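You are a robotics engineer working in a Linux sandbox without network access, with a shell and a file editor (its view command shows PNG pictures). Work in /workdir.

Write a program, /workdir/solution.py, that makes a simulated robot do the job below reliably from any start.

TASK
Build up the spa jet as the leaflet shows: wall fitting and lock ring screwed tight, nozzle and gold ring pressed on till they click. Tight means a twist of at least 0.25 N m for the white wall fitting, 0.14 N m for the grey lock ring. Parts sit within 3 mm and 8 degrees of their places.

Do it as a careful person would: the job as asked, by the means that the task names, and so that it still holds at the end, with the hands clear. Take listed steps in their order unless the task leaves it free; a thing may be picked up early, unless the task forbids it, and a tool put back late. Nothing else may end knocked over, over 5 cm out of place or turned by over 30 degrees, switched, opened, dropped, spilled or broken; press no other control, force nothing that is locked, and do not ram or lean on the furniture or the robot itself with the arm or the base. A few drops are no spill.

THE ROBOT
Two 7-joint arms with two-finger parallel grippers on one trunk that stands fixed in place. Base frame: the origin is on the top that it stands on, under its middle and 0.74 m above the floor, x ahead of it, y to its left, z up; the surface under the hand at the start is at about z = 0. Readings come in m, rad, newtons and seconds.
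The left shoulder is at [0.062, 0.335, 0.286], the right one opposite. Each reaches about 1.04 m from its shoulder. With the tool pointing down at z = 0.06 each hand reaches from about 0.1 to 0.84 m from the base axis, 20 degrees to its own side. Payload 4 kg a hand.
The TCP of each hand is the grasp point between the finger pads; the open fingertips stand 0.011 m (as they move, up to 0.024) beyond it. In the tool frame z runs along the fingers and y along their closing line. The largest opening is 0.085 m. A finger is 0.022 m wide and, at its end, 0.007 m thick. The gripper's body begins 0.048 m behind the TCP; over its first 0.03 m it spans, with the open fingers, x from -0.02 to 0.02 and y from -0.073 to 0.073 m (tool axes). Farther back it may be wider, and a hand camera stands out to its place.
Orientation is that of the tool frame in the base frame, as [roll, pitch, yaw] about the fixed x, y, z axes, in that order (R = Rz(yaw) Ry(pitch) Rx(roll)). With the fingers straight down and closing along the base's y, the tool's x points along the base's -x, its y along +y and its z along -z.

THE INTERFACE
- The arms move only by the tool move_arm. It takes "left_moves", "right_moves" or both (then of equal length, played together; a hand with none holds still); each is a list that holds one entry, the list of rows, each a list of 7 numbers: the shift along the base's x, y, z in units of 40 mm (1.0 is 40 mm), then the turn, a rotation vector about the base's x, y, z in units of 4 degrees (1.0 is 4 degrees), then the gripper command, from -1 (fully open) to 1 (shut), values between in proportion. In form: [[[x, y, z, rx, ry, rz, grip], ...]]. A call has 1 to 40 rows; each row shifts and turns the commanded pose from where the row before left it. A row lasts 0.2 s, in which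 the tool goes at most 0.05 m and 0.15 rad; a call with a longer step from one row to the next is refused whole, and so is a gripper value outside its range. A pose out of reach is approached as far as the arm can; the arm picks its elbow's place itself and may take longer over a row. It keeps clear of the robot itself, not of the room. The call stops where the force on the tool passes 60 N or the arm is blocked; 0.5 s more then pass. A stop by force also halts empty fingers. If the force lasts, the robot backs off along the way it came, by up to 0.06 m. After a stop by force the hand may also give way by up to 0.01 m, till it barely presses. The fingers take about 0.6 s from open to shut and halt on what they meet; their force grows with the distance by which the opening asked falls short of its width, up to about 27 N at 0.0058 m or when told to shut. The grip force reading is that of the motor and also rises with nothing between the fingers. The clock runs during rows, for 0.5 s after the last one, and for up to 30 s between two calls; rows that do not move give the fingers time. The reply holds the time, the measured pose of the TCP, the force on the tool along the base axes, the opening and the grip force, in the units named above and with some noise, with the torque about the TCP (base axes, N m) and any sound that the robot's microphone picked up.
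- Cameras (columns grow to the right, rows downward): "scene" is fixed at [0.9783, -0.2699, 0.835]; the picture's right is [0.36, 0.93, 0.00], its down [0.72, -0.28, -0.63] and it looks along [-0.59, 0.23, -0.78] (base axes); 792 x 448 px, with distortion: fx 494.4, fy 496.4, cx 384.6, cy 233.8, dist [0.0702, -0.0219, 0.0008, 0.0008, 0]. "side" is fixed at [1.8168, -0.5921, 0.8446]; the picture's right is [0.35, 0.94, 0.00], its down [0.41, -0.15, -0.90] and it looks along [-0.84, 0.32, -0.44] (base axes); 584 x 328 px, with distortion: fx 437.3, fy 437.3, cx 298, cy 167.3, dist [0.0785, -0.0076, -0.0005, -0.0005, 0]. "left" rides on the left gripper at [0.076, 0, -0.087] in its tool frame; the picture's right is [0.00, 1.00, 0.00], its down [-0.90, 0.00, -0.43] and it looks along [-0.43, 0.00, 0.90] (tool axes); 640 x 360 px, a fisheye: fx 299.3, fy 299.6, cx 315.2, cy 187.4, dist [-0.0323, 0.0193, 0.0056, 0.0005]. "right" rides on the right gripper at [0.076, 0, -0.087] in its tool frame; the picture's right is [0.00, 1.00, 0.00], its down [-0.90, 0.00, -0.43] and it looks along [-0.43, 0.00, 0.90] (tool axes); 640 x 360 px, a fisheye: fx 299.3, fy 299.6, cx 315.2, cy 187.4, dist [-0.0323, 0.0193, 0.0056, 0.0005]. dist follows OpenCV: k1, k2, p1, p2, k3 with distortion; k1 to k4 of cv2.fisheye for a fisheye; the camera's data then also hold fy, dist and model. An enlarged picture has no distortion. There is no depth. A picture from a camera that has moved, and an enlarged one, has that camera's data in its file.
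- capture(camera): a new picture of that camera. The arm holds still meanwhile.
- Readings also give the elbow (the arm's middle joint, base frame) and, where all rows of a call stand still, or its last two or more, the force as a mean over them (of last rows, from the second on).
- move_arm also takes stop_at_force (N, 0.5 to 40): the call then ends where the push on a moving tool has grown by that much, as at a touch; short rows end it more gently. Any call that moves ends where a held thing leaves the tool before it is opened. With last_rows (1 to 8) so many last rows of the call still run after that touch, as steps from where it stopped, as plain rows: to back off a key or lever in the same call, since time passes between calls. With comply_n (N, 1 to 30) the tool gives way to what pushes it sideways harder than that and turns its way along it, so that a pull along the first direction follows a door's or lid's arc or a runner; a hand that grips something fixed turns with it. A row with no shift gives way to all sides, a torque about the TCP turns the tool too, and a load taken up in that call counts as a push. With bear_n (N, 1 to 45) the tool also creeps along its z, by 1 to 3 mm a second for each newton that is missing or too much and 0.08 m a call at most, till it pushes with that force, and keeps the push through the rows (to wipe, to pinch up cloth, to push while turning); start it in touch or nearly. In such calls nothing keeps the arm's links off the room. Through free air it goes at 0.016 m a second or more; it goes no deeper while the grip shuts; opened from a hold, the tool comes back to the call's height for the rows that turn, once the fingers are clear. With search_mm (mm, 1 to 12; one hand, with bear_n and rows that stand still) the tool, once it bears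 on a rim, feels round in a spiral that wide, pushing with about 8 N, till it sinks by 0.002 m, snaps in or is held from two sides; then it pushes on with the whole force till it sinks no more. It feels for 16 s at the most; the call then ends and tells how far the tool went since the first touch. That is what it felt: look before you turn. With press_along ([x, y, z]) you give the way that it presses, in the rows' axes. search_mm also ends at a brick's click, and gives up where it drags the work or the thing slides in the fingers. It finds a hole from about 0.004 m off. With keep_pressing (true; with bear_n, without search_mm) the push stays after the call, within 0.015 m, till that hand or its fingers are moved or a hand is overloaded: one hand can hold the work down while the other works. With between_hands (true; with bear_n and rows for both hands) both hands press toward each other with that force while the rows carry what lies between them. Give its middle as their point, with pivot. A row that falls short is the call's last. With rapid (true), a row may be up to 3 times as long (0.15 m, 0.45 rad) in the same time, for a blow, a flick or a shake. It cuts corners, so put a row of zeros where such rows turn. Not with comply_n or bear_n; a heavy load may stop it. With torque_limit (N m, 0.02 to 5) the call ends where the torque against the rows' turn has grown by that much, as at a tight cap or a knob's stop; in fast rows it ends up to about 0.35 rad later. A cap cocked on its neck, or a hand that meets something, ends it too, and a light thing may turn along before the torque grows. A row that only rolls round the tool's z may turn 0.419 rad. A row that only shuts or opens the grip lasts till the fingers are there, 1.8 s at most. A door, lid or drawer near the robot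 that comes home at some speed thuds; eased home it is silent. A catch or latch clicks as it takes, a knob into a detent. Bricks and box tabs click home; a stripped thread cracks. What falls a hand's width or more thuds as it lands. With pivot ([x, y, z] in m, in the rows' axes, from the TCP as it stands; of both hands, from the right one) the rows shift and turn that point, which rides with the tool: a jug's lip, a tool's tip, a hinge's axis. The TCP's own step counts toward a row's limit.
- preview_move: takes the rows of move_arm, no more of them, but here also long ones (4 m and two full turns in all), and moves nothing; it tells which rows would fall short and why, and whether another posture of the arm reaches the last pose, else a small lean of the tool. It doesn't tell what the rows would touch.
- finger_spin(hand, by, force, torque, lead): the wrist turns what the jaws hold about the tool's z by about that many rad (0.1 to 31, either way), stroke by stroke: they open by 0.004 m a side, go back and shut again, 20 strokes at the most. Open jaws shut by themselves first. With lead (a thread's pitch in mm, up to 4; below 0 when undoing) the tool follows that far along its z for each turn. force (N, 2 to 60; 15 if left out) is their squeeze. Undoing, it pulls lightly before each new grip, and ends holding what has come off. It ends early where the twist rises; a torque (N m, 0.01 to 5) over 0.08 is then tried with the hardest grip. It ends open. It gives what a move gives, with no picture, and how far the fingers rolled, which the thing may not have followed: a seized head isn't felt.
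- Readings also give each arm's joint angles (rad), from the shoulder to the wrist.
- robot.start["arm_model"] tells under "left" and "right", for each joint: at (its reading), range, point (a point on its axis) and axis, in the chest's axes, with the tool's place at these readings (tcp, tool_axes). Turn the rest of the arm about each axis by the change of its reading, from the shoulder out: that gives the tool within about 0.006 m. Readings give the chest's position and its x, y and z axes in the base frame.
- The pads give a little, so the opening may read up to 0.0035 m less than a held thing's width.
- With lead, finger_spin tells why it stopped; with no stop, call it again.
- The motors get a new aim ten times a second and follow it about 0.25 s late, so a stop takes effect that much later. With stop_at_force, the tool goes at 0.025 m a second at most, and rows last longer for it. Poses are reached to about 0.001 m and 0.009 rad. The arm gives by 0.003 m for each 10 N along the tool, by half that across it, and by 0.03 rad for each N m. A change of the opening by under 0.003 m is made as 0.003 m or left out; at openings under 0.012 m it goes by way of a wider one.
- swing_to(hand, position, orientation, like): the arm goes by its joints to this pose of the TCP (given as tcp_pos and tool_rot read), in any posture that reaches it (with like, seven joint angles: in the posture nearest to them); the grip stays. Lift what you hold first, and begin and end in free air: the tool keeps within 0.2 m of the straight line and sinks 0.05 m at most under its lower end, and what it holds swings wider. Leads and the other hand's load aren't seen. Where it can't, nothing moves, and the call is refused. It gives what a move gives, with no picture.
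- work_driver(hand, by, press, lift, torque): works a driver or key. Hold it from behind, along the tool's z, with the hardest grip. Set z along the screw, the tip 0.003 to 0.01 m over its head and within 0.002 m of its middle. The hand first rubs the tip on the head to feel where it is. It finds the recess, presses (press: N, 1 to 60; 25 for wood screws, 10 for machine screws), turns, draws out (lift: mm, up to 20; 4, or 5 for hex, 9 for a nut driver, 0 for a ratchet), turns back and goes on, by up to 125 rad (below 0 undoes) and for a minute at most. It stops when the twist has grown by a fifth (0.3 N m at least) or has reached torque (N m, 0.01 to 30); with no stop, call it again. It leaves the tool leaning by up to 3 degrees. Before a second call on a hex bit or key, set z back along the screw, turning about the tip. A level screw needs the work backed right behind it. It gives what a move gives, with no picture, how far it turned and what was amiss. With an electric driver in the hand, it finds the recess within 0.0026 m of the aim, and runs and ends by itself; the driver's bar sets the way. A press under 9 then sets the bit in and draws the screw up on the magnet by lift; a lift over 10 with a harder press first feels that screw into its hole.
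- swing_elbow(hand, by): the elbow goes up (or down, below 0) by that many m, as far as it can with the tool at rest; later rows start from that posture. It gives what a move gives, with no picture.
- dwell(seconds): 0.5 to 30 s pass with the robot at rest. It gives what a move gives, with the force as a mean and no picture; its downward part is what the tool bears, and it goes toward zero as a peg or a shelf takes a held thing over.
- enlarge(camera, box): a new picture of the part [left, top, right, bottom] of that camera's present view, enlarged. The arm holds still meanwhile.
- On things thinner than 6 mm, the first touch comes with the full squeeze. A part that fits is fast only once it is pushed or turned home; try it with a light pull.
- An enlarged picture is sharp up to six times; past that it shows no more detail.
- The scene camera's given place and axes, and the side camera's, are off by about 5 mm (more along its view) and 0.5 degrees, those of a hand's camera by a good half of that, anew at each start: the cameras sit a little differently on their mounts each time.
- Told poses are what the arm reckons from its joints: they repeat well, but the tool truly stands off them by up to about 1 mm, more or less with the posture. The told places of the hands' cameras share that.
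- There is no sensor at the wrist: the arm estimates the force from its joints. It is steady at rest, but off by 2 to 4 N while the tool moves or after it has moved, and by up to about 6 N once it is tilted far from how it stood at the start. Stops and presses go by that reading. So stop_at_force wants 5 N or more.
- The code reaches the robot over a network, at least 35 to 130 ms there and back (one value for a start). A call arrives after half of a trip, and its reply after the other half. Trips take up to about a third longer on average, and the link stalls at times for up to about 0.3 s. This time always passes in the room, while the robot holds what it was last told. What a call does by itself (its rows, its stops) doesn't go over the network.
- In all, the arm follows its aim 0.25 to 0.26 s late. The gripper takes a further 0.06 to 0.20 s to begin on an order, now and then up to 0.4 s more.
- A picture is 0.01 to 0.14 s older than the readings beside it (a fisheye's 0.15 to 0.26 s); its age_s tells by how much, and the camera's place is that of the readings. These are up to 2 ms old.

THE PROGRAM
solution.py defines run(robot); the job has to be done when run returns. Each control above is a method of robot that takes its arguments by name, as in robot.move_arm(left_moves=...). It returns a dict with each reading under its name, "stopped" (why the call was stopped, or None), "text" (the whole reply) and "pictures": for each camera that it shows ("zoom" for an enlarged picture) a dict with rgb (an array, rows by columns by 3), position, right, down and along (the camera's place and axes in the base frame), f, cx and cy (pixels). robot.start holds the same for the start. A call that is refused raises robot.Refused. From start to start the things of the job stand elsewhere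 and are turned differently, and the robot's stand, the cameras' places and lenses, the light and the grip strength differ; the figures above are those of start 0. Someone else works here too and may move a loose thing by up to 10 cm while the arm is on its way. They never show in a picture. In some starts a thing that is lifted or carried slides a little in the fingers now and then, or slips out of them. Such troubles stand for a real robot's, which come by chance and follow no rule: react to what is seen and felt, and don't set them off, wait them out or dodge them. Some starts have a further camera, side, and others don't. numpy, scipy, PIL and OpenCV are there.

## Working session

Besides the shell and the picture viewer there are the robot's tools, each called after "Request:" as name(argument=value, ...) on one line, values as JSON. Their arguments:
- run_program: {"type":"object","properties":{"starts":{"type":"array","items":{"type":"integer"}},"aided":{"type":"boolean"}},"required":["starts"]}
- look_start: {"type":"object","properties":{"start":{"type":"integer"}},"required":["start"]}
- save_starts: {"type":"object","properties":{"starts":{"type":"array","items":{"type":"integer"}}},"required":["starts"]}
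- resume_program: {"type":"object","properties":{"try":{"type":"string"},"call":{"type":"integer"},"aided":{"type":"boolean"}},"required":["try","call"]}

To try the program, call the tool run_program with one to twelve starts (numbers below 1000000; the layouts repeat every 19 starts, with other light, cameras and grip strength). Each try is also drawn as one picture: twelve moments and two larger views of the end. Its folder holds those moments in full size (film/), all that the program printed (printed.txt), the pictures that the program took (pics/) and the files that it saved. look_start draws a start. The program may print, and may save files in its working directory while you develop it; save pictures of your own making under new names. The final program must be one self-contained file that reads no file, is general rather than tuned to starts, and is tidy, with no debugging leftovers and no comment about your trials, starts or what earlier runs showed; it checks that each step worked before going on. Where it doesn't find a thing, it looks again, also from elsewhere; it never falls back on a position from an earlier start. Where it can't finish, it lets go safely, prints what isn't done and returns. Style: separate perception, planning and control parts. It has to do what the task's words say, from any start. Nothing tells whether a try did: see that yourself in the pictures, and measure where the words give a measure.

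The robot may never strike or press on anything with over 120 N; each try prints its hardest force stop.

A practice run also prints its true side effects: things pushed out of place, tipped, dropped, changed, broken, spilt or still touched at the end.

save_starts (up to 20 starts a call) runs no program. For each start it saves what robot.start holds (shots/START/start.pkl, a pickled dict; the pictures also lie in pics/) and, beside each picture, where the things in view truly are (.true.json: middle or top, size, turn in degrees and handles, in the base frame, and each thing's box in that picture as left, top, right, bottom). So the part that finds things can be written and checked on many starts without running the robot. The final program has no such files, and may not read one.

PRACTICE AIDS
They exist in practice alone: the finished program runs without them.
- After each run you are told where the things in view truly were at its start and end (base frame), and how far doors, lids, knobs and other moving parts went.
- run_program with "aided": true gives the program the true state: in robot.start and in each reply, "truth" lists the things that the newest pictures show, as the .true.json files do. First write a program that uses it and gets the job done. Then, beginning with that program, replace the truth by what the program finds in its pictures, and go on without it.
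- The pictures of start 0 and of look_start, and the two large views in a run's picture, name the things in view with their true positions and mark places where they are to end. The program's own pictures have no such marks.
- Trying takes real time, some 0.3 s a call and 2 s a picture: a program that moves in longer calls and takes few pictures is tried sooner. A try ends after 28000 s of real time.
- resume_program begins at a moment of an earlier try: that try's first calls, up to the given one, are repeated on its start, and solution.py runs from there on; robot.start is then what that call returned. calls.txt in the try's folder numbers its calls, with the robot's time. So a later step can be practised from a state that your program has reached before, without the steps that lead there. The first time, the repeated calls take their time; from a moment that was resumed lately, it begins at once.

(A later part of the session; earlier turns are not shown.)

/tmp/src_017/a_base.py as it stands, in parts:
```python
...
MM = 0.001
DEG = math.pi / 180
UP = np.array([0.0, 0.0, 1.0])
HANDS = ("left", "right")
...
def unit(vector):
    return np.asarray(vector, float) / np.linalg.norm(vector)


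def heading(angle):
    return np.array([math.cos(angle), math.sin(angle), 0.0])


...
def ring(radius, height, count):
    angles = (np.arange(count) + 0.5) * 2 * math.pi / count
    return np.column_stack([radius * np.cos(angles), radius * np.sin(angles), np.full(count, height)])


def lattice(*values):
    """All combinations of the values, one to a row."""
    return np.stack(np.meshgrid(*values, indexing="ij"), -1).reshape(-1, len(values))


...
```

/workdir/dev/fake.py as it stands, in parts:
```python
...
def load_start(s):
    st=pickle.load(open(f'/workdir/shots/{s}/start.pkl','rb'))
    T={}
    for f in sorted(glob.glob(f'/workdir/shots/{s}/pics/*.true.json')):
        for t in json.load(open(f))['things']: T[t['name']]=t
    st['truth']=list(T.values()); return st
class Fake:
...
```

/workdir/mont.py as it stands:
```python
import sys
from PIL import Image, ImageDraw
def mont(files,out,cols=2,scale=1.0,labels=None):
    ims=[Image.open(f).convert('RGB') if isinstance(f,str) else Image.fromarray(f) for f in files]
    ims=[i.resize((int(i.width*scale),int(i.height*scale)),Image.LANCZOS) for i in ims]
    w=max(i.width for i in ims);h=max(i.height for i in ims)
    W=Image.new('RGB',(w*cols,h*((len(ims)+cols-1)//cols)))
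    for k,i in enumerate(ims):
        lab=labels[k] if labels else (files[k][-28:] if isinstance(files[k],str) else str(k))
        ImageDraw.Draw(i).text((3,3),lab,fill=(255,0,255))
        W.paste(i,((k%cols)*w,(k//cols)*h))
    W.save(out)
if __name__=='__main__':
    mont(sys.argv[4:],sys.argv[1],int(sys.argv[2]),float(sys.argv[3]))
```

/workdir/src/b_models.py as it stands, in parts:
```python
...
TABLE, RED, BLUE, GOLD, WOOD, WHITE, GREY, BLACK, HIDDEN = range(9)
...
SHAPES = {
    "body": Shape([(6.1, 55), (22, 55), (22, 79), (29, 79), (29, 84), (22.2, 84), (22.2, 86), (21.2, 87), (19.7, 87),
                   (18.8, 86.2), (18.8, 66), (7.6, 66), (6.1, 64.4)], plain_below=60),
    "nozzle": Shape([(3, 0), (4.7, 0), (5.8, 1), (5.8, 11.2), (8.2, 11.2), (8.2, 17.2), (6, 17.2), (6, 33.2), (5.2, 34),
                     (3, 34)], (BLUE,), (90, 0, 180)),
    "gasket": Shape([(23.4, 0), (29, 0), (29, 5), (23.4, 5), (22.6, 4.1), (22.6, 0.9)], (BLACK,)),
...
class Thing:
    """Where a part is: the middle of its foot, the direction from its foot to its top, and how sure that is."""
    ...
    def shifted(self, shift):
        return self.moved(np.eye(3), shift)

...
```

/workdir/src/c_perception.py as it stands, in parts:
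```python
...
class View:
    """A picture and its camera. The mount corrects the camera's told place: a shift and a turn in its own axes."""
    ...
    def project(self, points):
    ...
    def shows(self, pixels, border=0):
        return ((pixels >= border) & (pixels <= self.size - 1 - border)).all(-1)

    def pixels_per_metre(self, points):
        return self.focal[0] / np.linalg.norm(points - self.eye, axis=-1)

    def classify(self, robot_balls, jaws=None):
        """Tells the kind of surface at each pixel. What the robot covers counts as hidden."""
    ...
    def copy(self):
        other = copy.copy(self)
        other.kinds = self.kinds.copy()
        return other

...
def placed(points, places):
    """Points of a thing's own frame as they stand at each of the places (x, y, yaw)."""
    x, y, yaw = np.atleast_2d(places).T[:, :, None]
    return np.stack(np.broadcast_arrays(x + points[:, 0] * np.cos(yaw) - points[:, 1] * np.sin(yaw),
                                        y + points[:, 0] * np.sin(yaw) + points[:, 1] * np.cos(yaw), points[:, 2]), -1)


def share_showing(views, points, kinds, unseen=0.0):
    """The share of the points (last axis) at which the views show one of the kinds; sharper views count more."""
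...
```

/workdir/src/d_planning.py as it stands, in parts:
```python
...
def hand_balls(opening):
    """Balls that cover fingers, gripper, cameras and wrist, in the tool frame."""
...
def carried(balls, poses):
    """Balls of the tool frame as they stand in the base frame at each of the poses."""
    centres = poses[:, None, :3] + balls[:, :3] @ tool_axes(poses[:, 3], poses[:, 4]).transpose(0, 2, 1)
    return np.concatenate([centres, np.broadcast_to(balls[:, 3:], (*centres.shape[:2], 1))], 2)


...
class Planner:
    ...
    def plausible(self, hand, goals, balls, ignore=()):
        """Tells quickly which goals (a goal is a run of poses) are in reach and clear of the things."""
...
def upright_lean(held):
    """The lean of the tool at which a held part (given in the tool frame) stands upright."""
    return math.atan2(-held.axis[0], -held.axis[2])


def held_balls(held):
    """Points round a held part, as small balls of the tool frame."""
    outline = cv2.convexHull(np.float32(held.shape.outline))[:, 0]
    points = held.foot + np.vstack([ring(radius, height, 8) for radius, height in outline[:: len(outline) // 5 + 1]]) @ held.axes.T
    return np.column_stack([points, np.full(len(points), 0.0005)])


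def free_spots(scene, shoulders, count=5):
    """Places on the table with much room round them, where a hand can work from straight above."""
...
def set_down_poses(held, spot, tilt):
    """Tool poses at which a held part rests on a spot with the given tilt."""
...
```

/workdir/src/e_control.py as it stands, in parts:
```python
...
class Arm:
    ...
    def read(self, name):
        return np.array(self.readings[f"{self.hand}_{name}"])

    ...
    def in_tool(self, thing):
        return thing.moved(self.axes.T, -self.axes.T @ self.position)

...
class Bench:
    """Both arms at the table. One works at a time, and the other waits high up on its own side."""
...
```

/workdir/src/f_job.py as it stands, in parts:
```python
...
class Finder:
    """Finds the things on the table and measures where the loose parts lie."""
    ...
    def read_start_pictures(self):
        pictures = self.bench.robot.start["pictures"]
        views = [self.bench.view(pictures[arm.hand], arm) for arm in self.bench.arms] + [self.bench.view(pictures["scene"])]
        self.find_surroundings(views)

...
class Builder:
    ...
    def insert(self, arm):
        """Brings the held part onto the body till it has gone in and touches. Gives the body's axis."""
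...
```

View /workdir/v/a.png

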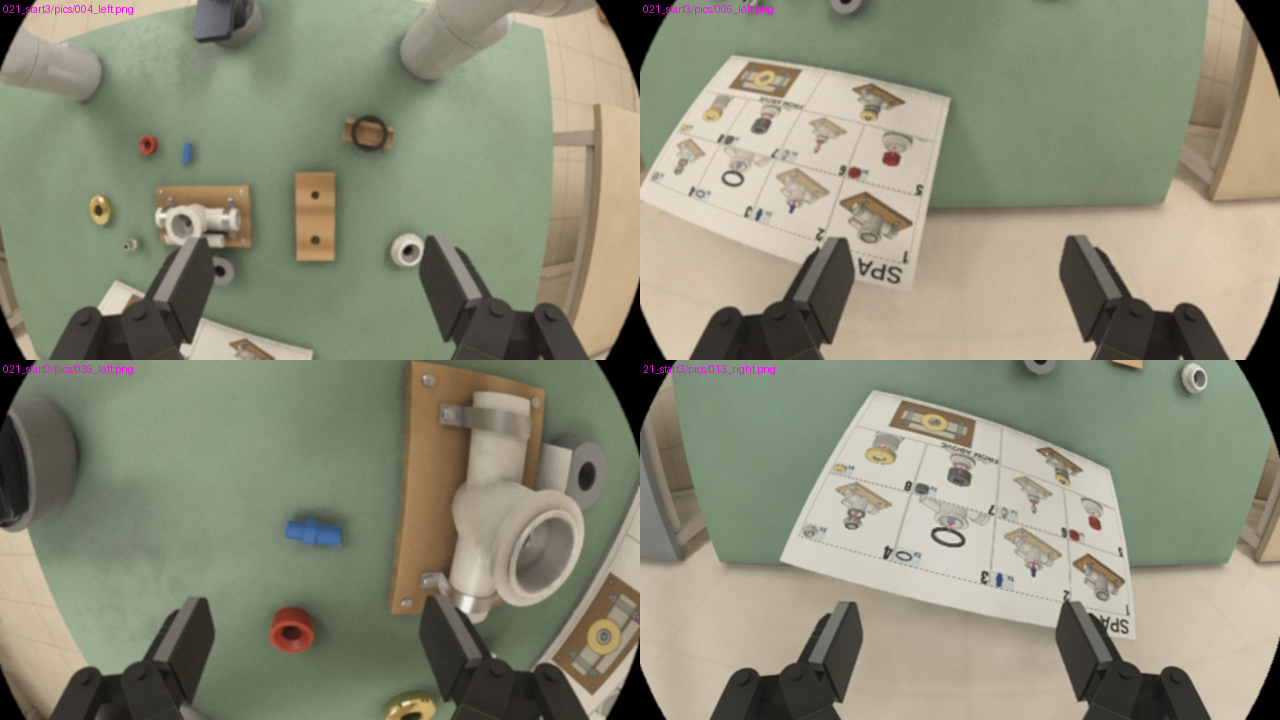

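```bash
cd /workdir && cat > /tmp/b1.py <<'EOF'
import sys,glob,json
sys.path.insert(0,'/workdir')
exec(''.join(open(f).read() for f in sorted(glob.glob('/workdir/src/[a-z]_*.py'))))
from mont import mont
B={'021_start5':(0.6,-0.016,0),'020_start9':(0.45,-0.016,0),'020_start16':(0.6,-0.016,0),'021_start3':(0.334,-0.05,-90*DEG),'021_start6':(0.284,0,-90*DEG),'021_start2':(0.334,0.05,-90*DEG),'020_start38':(0.45,-0.016,0)}
def cyl(y,z,r,x0,x1):
    a=np.linspace(0,2*np.pi,40); return np.vstack([np.column_stack([np.full(40,x),y+r*np.cos(a),z+r*np.sin(a)]) for x in (x0,x1)])*MM
M=np.vstack([cyl(0,32,17,-72,72),cyl(30,50,10,-55,55),np.array([[x,y,12] for x in(-90,90) for y in np.linspace(-50,50,11)])*MM,ring(.029,.084,30),ring(.024,.06,30)])
ims=[];labs=[]
for run,b in B.items():
    for f in sorted(glob.glob(f'/workdir/runs/{run}/pics/*_[lr]*.json'))[:14]:
        if 'true' in f: continue
        j=json.load(open(f)); j['rgb']=cv2.imread(f[:-4]+'png')[...,::-1].copy(); v=View(j)
        c=np.array([*b[:2],0.04]); d=np.linalg.norm(v.eye-c)
        if d>0.27 or not v.shows(v.project(c),60): continue
        px=v.project(placed(M,np.array(b))[0]); cen=v.project(c); r=0.1*v.pixels_per_metre(c)
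        k=500/(2*r); im=cv2.warpAffine(j['rgb'],np.array([[k,0,250-k*cen[0]],[0,k,250-k*cen[1]]]),(500,500),flags=cv2.INTER_CUBIC)
        for p in (px-cen)*k+250: cv2.circle(im,tuple(int(x) for x in p),1,(255,0,255),-1)
        ims.append(im); labs.append(run+f[-14:-5])
print(len(ims)); mont(ims[:8],'/workdir/v/a.png',4,0.85,labs)
EOF
python3 /tmp/b1.py
```

```text
15
```

View /workdir/v/a.png

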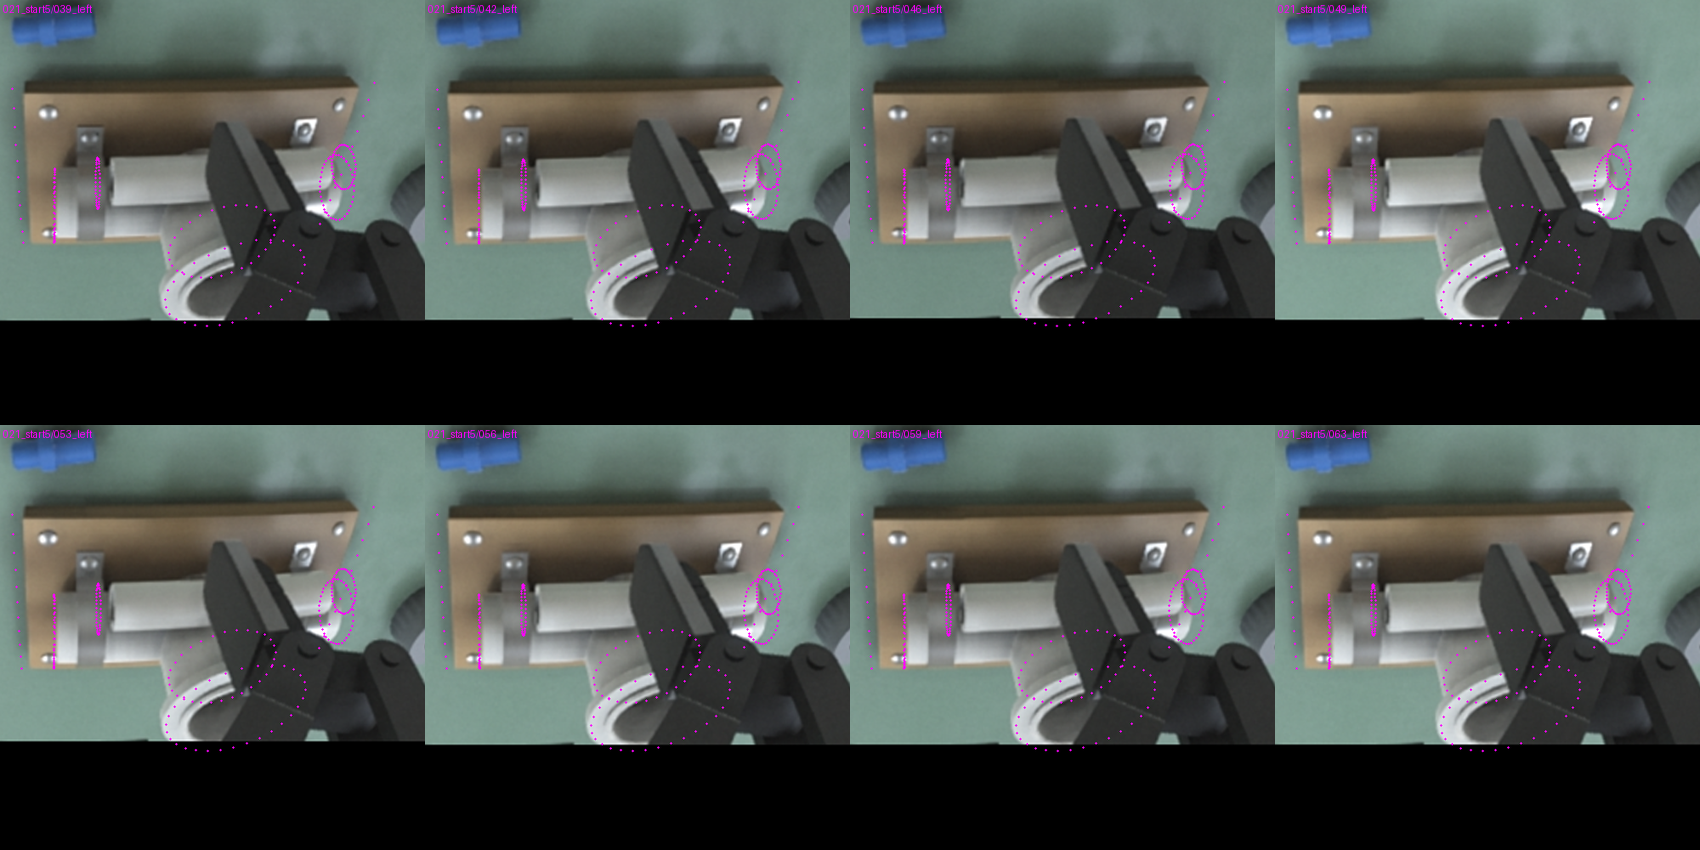

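```bash
cd /workdir && sed -i 's/M=np.vstack(\[cyl(0,32,17,-72,72),cyl(30,50,10,-55,55)/M=np.vstack([cyl(0,31,17,-70,70),cyl(27,48,10,-50,50)/; s/for x in(-90,90)/for x in(-85,85)/' /tmp/b1.py && python3 - <<'EOF'
s=open('/tmp/b1.py').read()
s=s.replace("ims=[];labs=[]","ims=[];labs=[];seen=[]").replace("        px=v.project(placed","        rel=np.r_[(v.eye-c)[:2]@[[np.cos(b[2]),-np.sin(b[2])],[np.sin(b[2]),np.cos(b[2])]]]\n        if any(np.linalg.norm(rel-o)<0.05 for o in seen): continue\n        seen.append(rel)\n        px=v.project(placed").replace("[:14]","").replace("d>0.27","d>0.3").replace("4,0.85","4,0.8")
open('/tmp/b1.py','w').write(s)
EOF
python3 /tmp/b1.py
```

```text
11
```

View /workdir/v/a.png

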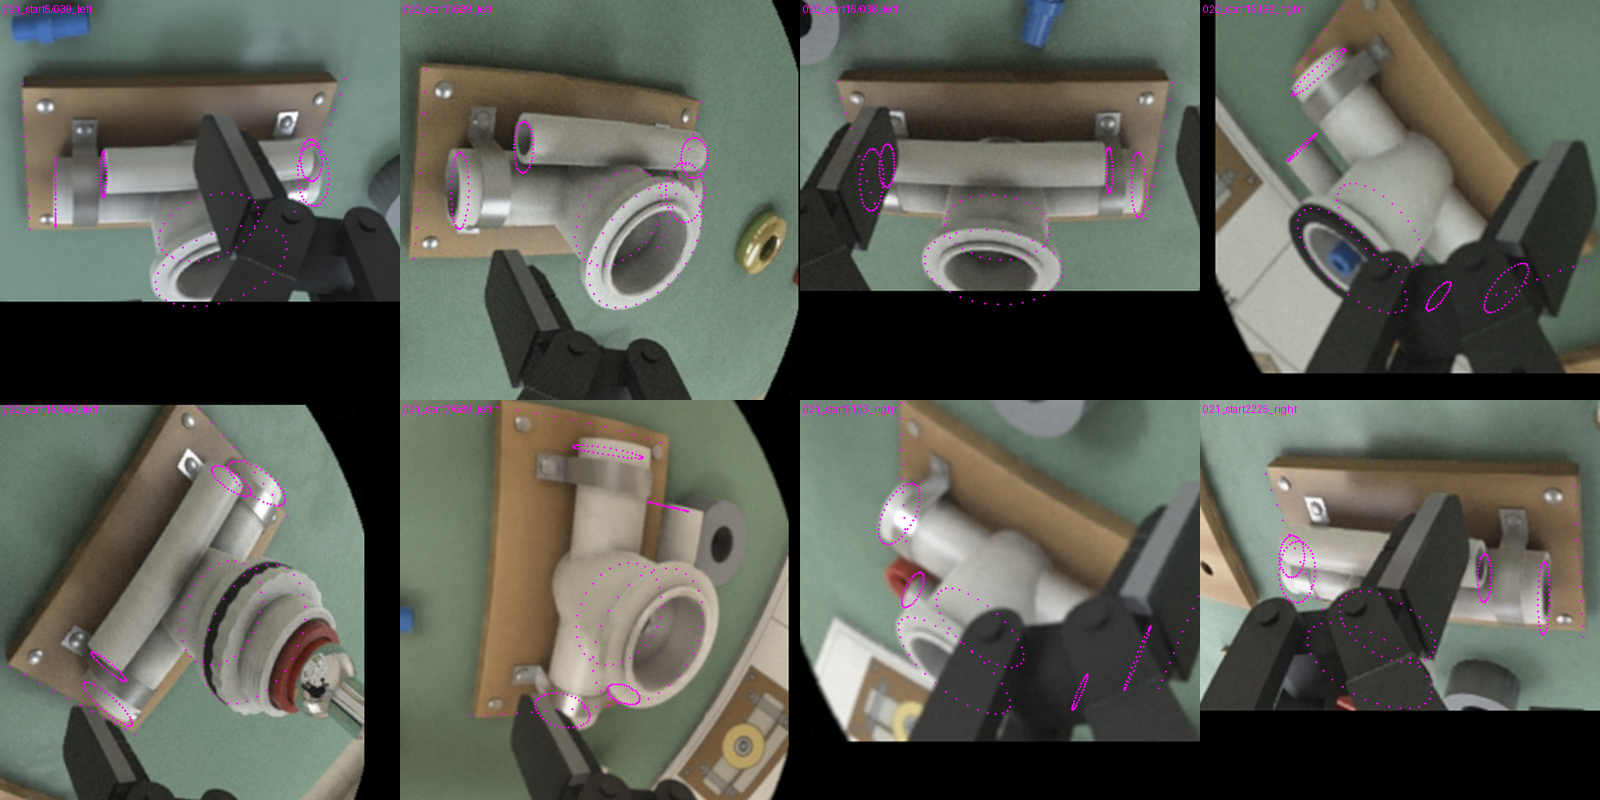

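```bash
cd /workdir && cat > solution.py <<'EOF'
import pickle
def run(robot):
    pickle.dump({k:v for k,v in robot.start.items() if k!='pictures'},open('/tmp/st1_64.pkl','wb'))
    for k in ('left_joint angles','right_joint angles','left_tcp_pos','left_tool_rot'): print(k,robot.start[k])
EOF
cat > /tmp/b2.py <<'EOF'
import sys,glob,json
sys.path.insert(0,'/workdir')
exec(''.join(open(f).read() for f in sorted(glob.glob('/workdir/src/[a-z]_*.py'))))
for run in sorted(glob.glob('/workdir/runs/02[01]_start*')):
    line=[l for l in open(run+'/log.txt') if 'survey body' in l][0]; b=np.array(line.split('body[')[1].split(']')[0].split(),float)
    views=[]
    for f in sorted(glob.glob(run+'/pics/0[01]*_[lr]*.json')):
        if 'true' in f or '/000_' in f: continue
        j=json.load(open(f)); j['rgb']=cv2.imread(f[:-4]+'png')[...,::-1].copy(); views.append(View(j).classify([]))
    r=[share_showing(views,placed(lattice([-0.045,-0.038,0.038,0.045],[s*0.027,s*0.032],[0.052]),b),(WHITE,GREY))[0] for s in(1,-1)]
    print(run[-11:],np.round(b,3),round(b[2]/DEG),len(views),np.round(r,2))
EOF
python3 /tmp/b2.py; grep -B8 -A6 "slipped" runs/021_start6/log.txt | cut -c1-160
```

```text
020_start16 [ 0.603 -0.021 -0.005] 0 4 [0.99 0.33]
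020_start21 [0.335 0.05  1.571] 90 4 [0.12 0.99]
020_start38 [ 0.443 -0.015 -0.015] -1 4 [0.95 0.32]
/020_start9 [ 0.449 -0.017  0.012] 1 4 [0.99 0.24]
/021_start1 [ 0.282 -0.002  1.571] 90 4 [0.49 0.99]
/021_start2 [0.331 0.047 1.556] 89 4 [0.37 0.93]
/021_start3 [ 0.336 -0.054  1.585] 91 4 [0.25 0.99]
/021_start4 [ 0.495 -0.019  0.   ] 0 4 [0.99 0.36]
/021_start5 [ 0.606 -0.016  0.   ] 0 4 [0.99 0.12]
/021_start6 [0.285 0.    1.571] 90 4 [0.12 0.99]
/021_start7 [ 0.332 -0.048  1.585] 91 4 [0.37 0.99]
/021_start8 [ 0.287 -0.097  1.571] 90 4 [0.32 0.99]
  84.8 #31   hover right [382.9 -17.5] 0.075 yaw150 lean-0
  84.8 #33    measure g9/8 nozzle foot[396.9 -4.9 8.9] tilt92.6 err[1.3 -1.2 -0.8] ttilt90 q0.75
  84.8 #33   !! pick OutOfReach there is no safe route
  90.1 #36    measure g10/9 nozzle foot[396.7 -4.9 8.9] tilt90.8 err[0.5 -0.6 -0.3] ttilt90 q0.97
  93.1 #39    measure g11/10 nozzle foot[396.5 -4.6 9.1] tilt90.7 err[0.3 -0.3 -0.1] ttilt90 q0.94
  95.1 #42    measure g12/11 nozzle foot[397.5 -4.1 9.6] tilt91.4 err[0.3 0.3 0.2] ttilt90 q0.82
  96.9 #43   pick right yaw-138 lean0 w12.4 held[29.1 0.4 16.4] lean_up91.2
 102.0 #45    choose1 g13/12 nozzle foot[454.8 -321.9 37.9] tilt92.0 err[0.7 0.1 0.3] ttilt92 q0.76 moved [-0.2 -0.5 0.0]
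 103.2 #46   !! check_hold Trouble the nozzle slipped out of the fingers
 103.2 #46 add =========== nozzle
 108.9 #49    choose7 g14/13 nozzle foot[284.2 -0.2 56.9] tilt0.8 err[-179.0 303.7 65.9] ttilt98 q0.39 moved [-0.0 0.2 1.9]
 108.9 #49    measure g14/14 nozzle foot[283.2 -1.2 54.3] tilt15.9 err[-179.5 298.1 62.6] ttilt98 q0.56
 108.9 #49   look_on_body right None
 136.2 #59   overview 5
 147.0 #61   hover right [463.3 -305.3] 0.075 yaw-30 lean-0
```

Request:
resume_program(try="021_start1", call=64)

```text
start 1: the program ran to its end; ended at 143 s after 0 calls; force stops 0; side effects: jet nozzle is still touched; picture: runs/022_start1/film.png
truly, at the start (base frame, m): black gasket middle [0.144, 0.258, 0.011], turned -96.0 degrees; red ball seat middle [0.396, 0.116, 0.009], turned 67.0 degrees; silver eyeball middle [0.241, -0.136, 0.021], turned -42.0 degrees; blue nozzle middle [0.462, 0.298, 0.009], turned -80.0 degrees; white wall fitting middle [0.339, 0.299, 0.018], turned 74.0 degrees; grey lock ring middle [0.311, -0.198, 0.015], turned 19.0 degrees; gold face ring middle [0.06, -0.217, 0.009], turned 84.0 degrees; spa jet leaflet middle [0.577, 0.01, 0.133], turned -103.0 degrees; jet parts block middle [0.284, 0.19, 0.008], turned -90.0 degrees; gasket rest middle [0.144, 0.258, 0.004], turned -96.0 degrees
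truly, at the end (base frame, m): black gasket middle [0.144, 0.258, 0.011], turned -96.0 degrees; red ball seat middle [0.396, 0.116, 0.009], turned 67.0 degrees; silver eyeball middle [0.241, -0.136, 0.021], turned -42.0 degrees; blue nozzle middle [0.195, 0.094, 0.046], turned 163.0 degrees; white wall fitting middle [0.339, 0.299, 0.018], turned 74.0 degrees; grey lock ring middle [0.311, -0.198, 0.015], turned 19.0 degrees; gold face ring middle [0.06, -0.217, 0.009], turned 84.0 degrees; jet parts block middle [0.284, 0.19, 0.008], turned -90.0 degrees; gasket rest middle [0.144, 0.258, 0.004], turned -96.0 degrees; spa jet leaflet middle [0.577, 0.01, 0.133], turned -103.0 degrees
left_joint angles [-1.358, -0.824, -2.728, 1.934, 0.222, 0.998, -2.545]
right_joint angles [1.805, -0.667, 0.644, 1.227, 0.944, 1.302, -0.276]
left_tcp_pos [0.1833, 0.0769, 0.0654]
left_tool_rot [-3.14, -0.735, 0.965]
```

```bash
cd /workdir && cat > dev/base.py <<'EOF'
import sys,glob,json,pickle,time
sys.path.insert(0,'/workdir')
exec(''.join(open(f).read() for f in sorted(glob.glob('/workdir/src/[a-z]_*.py'))))
exec(open('/workdir/dev/fake.py').read())
NAMES={'black gasket':'gasket','red ball seat':'seat','silver eyeball':'eyeball','blue nozzle':'nozzle','white wall fitting':'fitting','grey lock ring':'lock','gold face ring':'gold'}
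def thing_from(t):
    n=NAMES[t['name']]; c=np.array(t['centre']); y=t['yaw']*DEG; tl=t['tilt']*DEG
    ax=np.array([math.cos(y)*math.sin(tl),math.sin(y)*math.sin(tl),math.cos(tl)])
    return Thing(n,c-ax*SHAPES[n].height/2,ax)
def fill_scene(s,truth):
    T={t['name']:t for t in truth}
    b=T['jet parts block']; a=b['yaw']*DEG
    s.block=np.array([*b['centre'][:2],a+math.pi/2]); s.body=np.array([*(np.array(b['centre'])+0.19*heading(a))[:2],a])
    l=T['spa jet leaflet']; s.leaflet=np.array([*l['centre'][:2],l['yaw']*DEG+math.pi/2])
    s.wall=np.array([*(s.body[:2]+0.466*heading(a+math.pi/2)[:2]),a+math.pi/2])
    g=T.get('gasket rest',T['black gasket']); s.rest=np.array([*g['centre'][:2],g['yaw']*DEG])
    s.things={NAMES[n]:thing_from(t) for n,t in T.items() if n in NAMES}
EOF
cat > /tmp/p1.py <<'EOF'
exec(open('/workdir/dev/base.py').read())
st=load_start(1); st.update({k:v for k,v in pickle.load(open('/tmp/st1_64.pkl','rb')).items() if k.startswith(HANDS)})
b=Bench(Fake(st)); Finder(b).read_start_pictures(); print(b.scene.table); fill_scene(b.scene,st['truth']); del b.scene.things['nozzle']
ch=b.planner.chains['left']; print(ch.low,ch.high,ch.zero)
arm=b.arms[0]; arm.held=arm.in_tool(Thing('nozzle',np.array([0.2097,0.1148,0.048]),unit([-.565,-.807,-.17])))
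print(arm.held,upright_lean(arm.held)/DEG,arm.pose)
spots=free_spots(b.scene,[c.points[1] for c in b.planner.chains.values()]); print(np.round(spots,2))
poses=[p for s in spots for p in set_down_poses(arm.held,s,0)]
goals=np.array([[shifted(p,0.03*UP),shifted(p,0.003*UP)] for p in poses]); balls=np.vstack([hand_balls(0.012),held_balls(arm.held)])
print(b.planner.plausible('left',goals,balls).sum()); P=goals[:,1]; pl=carried(balls,P); print((pl[0,:,2]-pl[0,:,3]).round(3))
EOF
python3 /tmp/p1.py
```

```text
[[-0.1   -0.67 ]
 [ 0.75   0.695]]
[-3.05433 -2.19911 -3.05433  0.03491 -3.05433 -2.04204 -3.05433] [3.05433 2.19911 3.05433 2.53073 3.05433 2.04204 3.05433] [-0.90722  0.57544 -1.53973  1.56888  0.57561  1.55439  2.50367]
Thing(name='nozzle', foot=array([0.02259565, 0.00019108, 0.04388086]), axis=array([-0.84505223, -0.00579129, -0.5346524 ]), doubt=0.0) 57.67905072098257 [ 0.1833      0.0769      0.0654     -2.17552464 -0.73500098]
[[ 0.12 -0.09  0.  ]
 [ 0.12  0.11  0.  ]
 [ 0.45 -0.29  0.  ]
 [ 0.52 -0.32  0.  ]
 [ 0.48  0.36  0.  ]]
35
[0.004 0.045 0.113 0.126 0.066 0.069 0.083 0.105 0.126 0.147 0.037 0.042
 0.047 0.052 0.025 0.029 0.034 0.04  0.032 0.038 0.042 0.061 0.052 0.071
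 0.051 0.037 0.042 0.047 0.052 0.025 0.029 0.034 0.04  0.032 0.038 0.042
 0.061 0.052 0.071 0.051 0.003 0.003 0.003 0.003 0.003 0.003 0.003 0.003
 0.004 0.003 0.003 0.004 0.004 0.004 0.004 0.004 0.02  0.02  0.02  0.02
 0.02  0.02  0.02  0.02  0.037 0.036 0.036 0.037 0.037 0.037 0.037 0.037]
```

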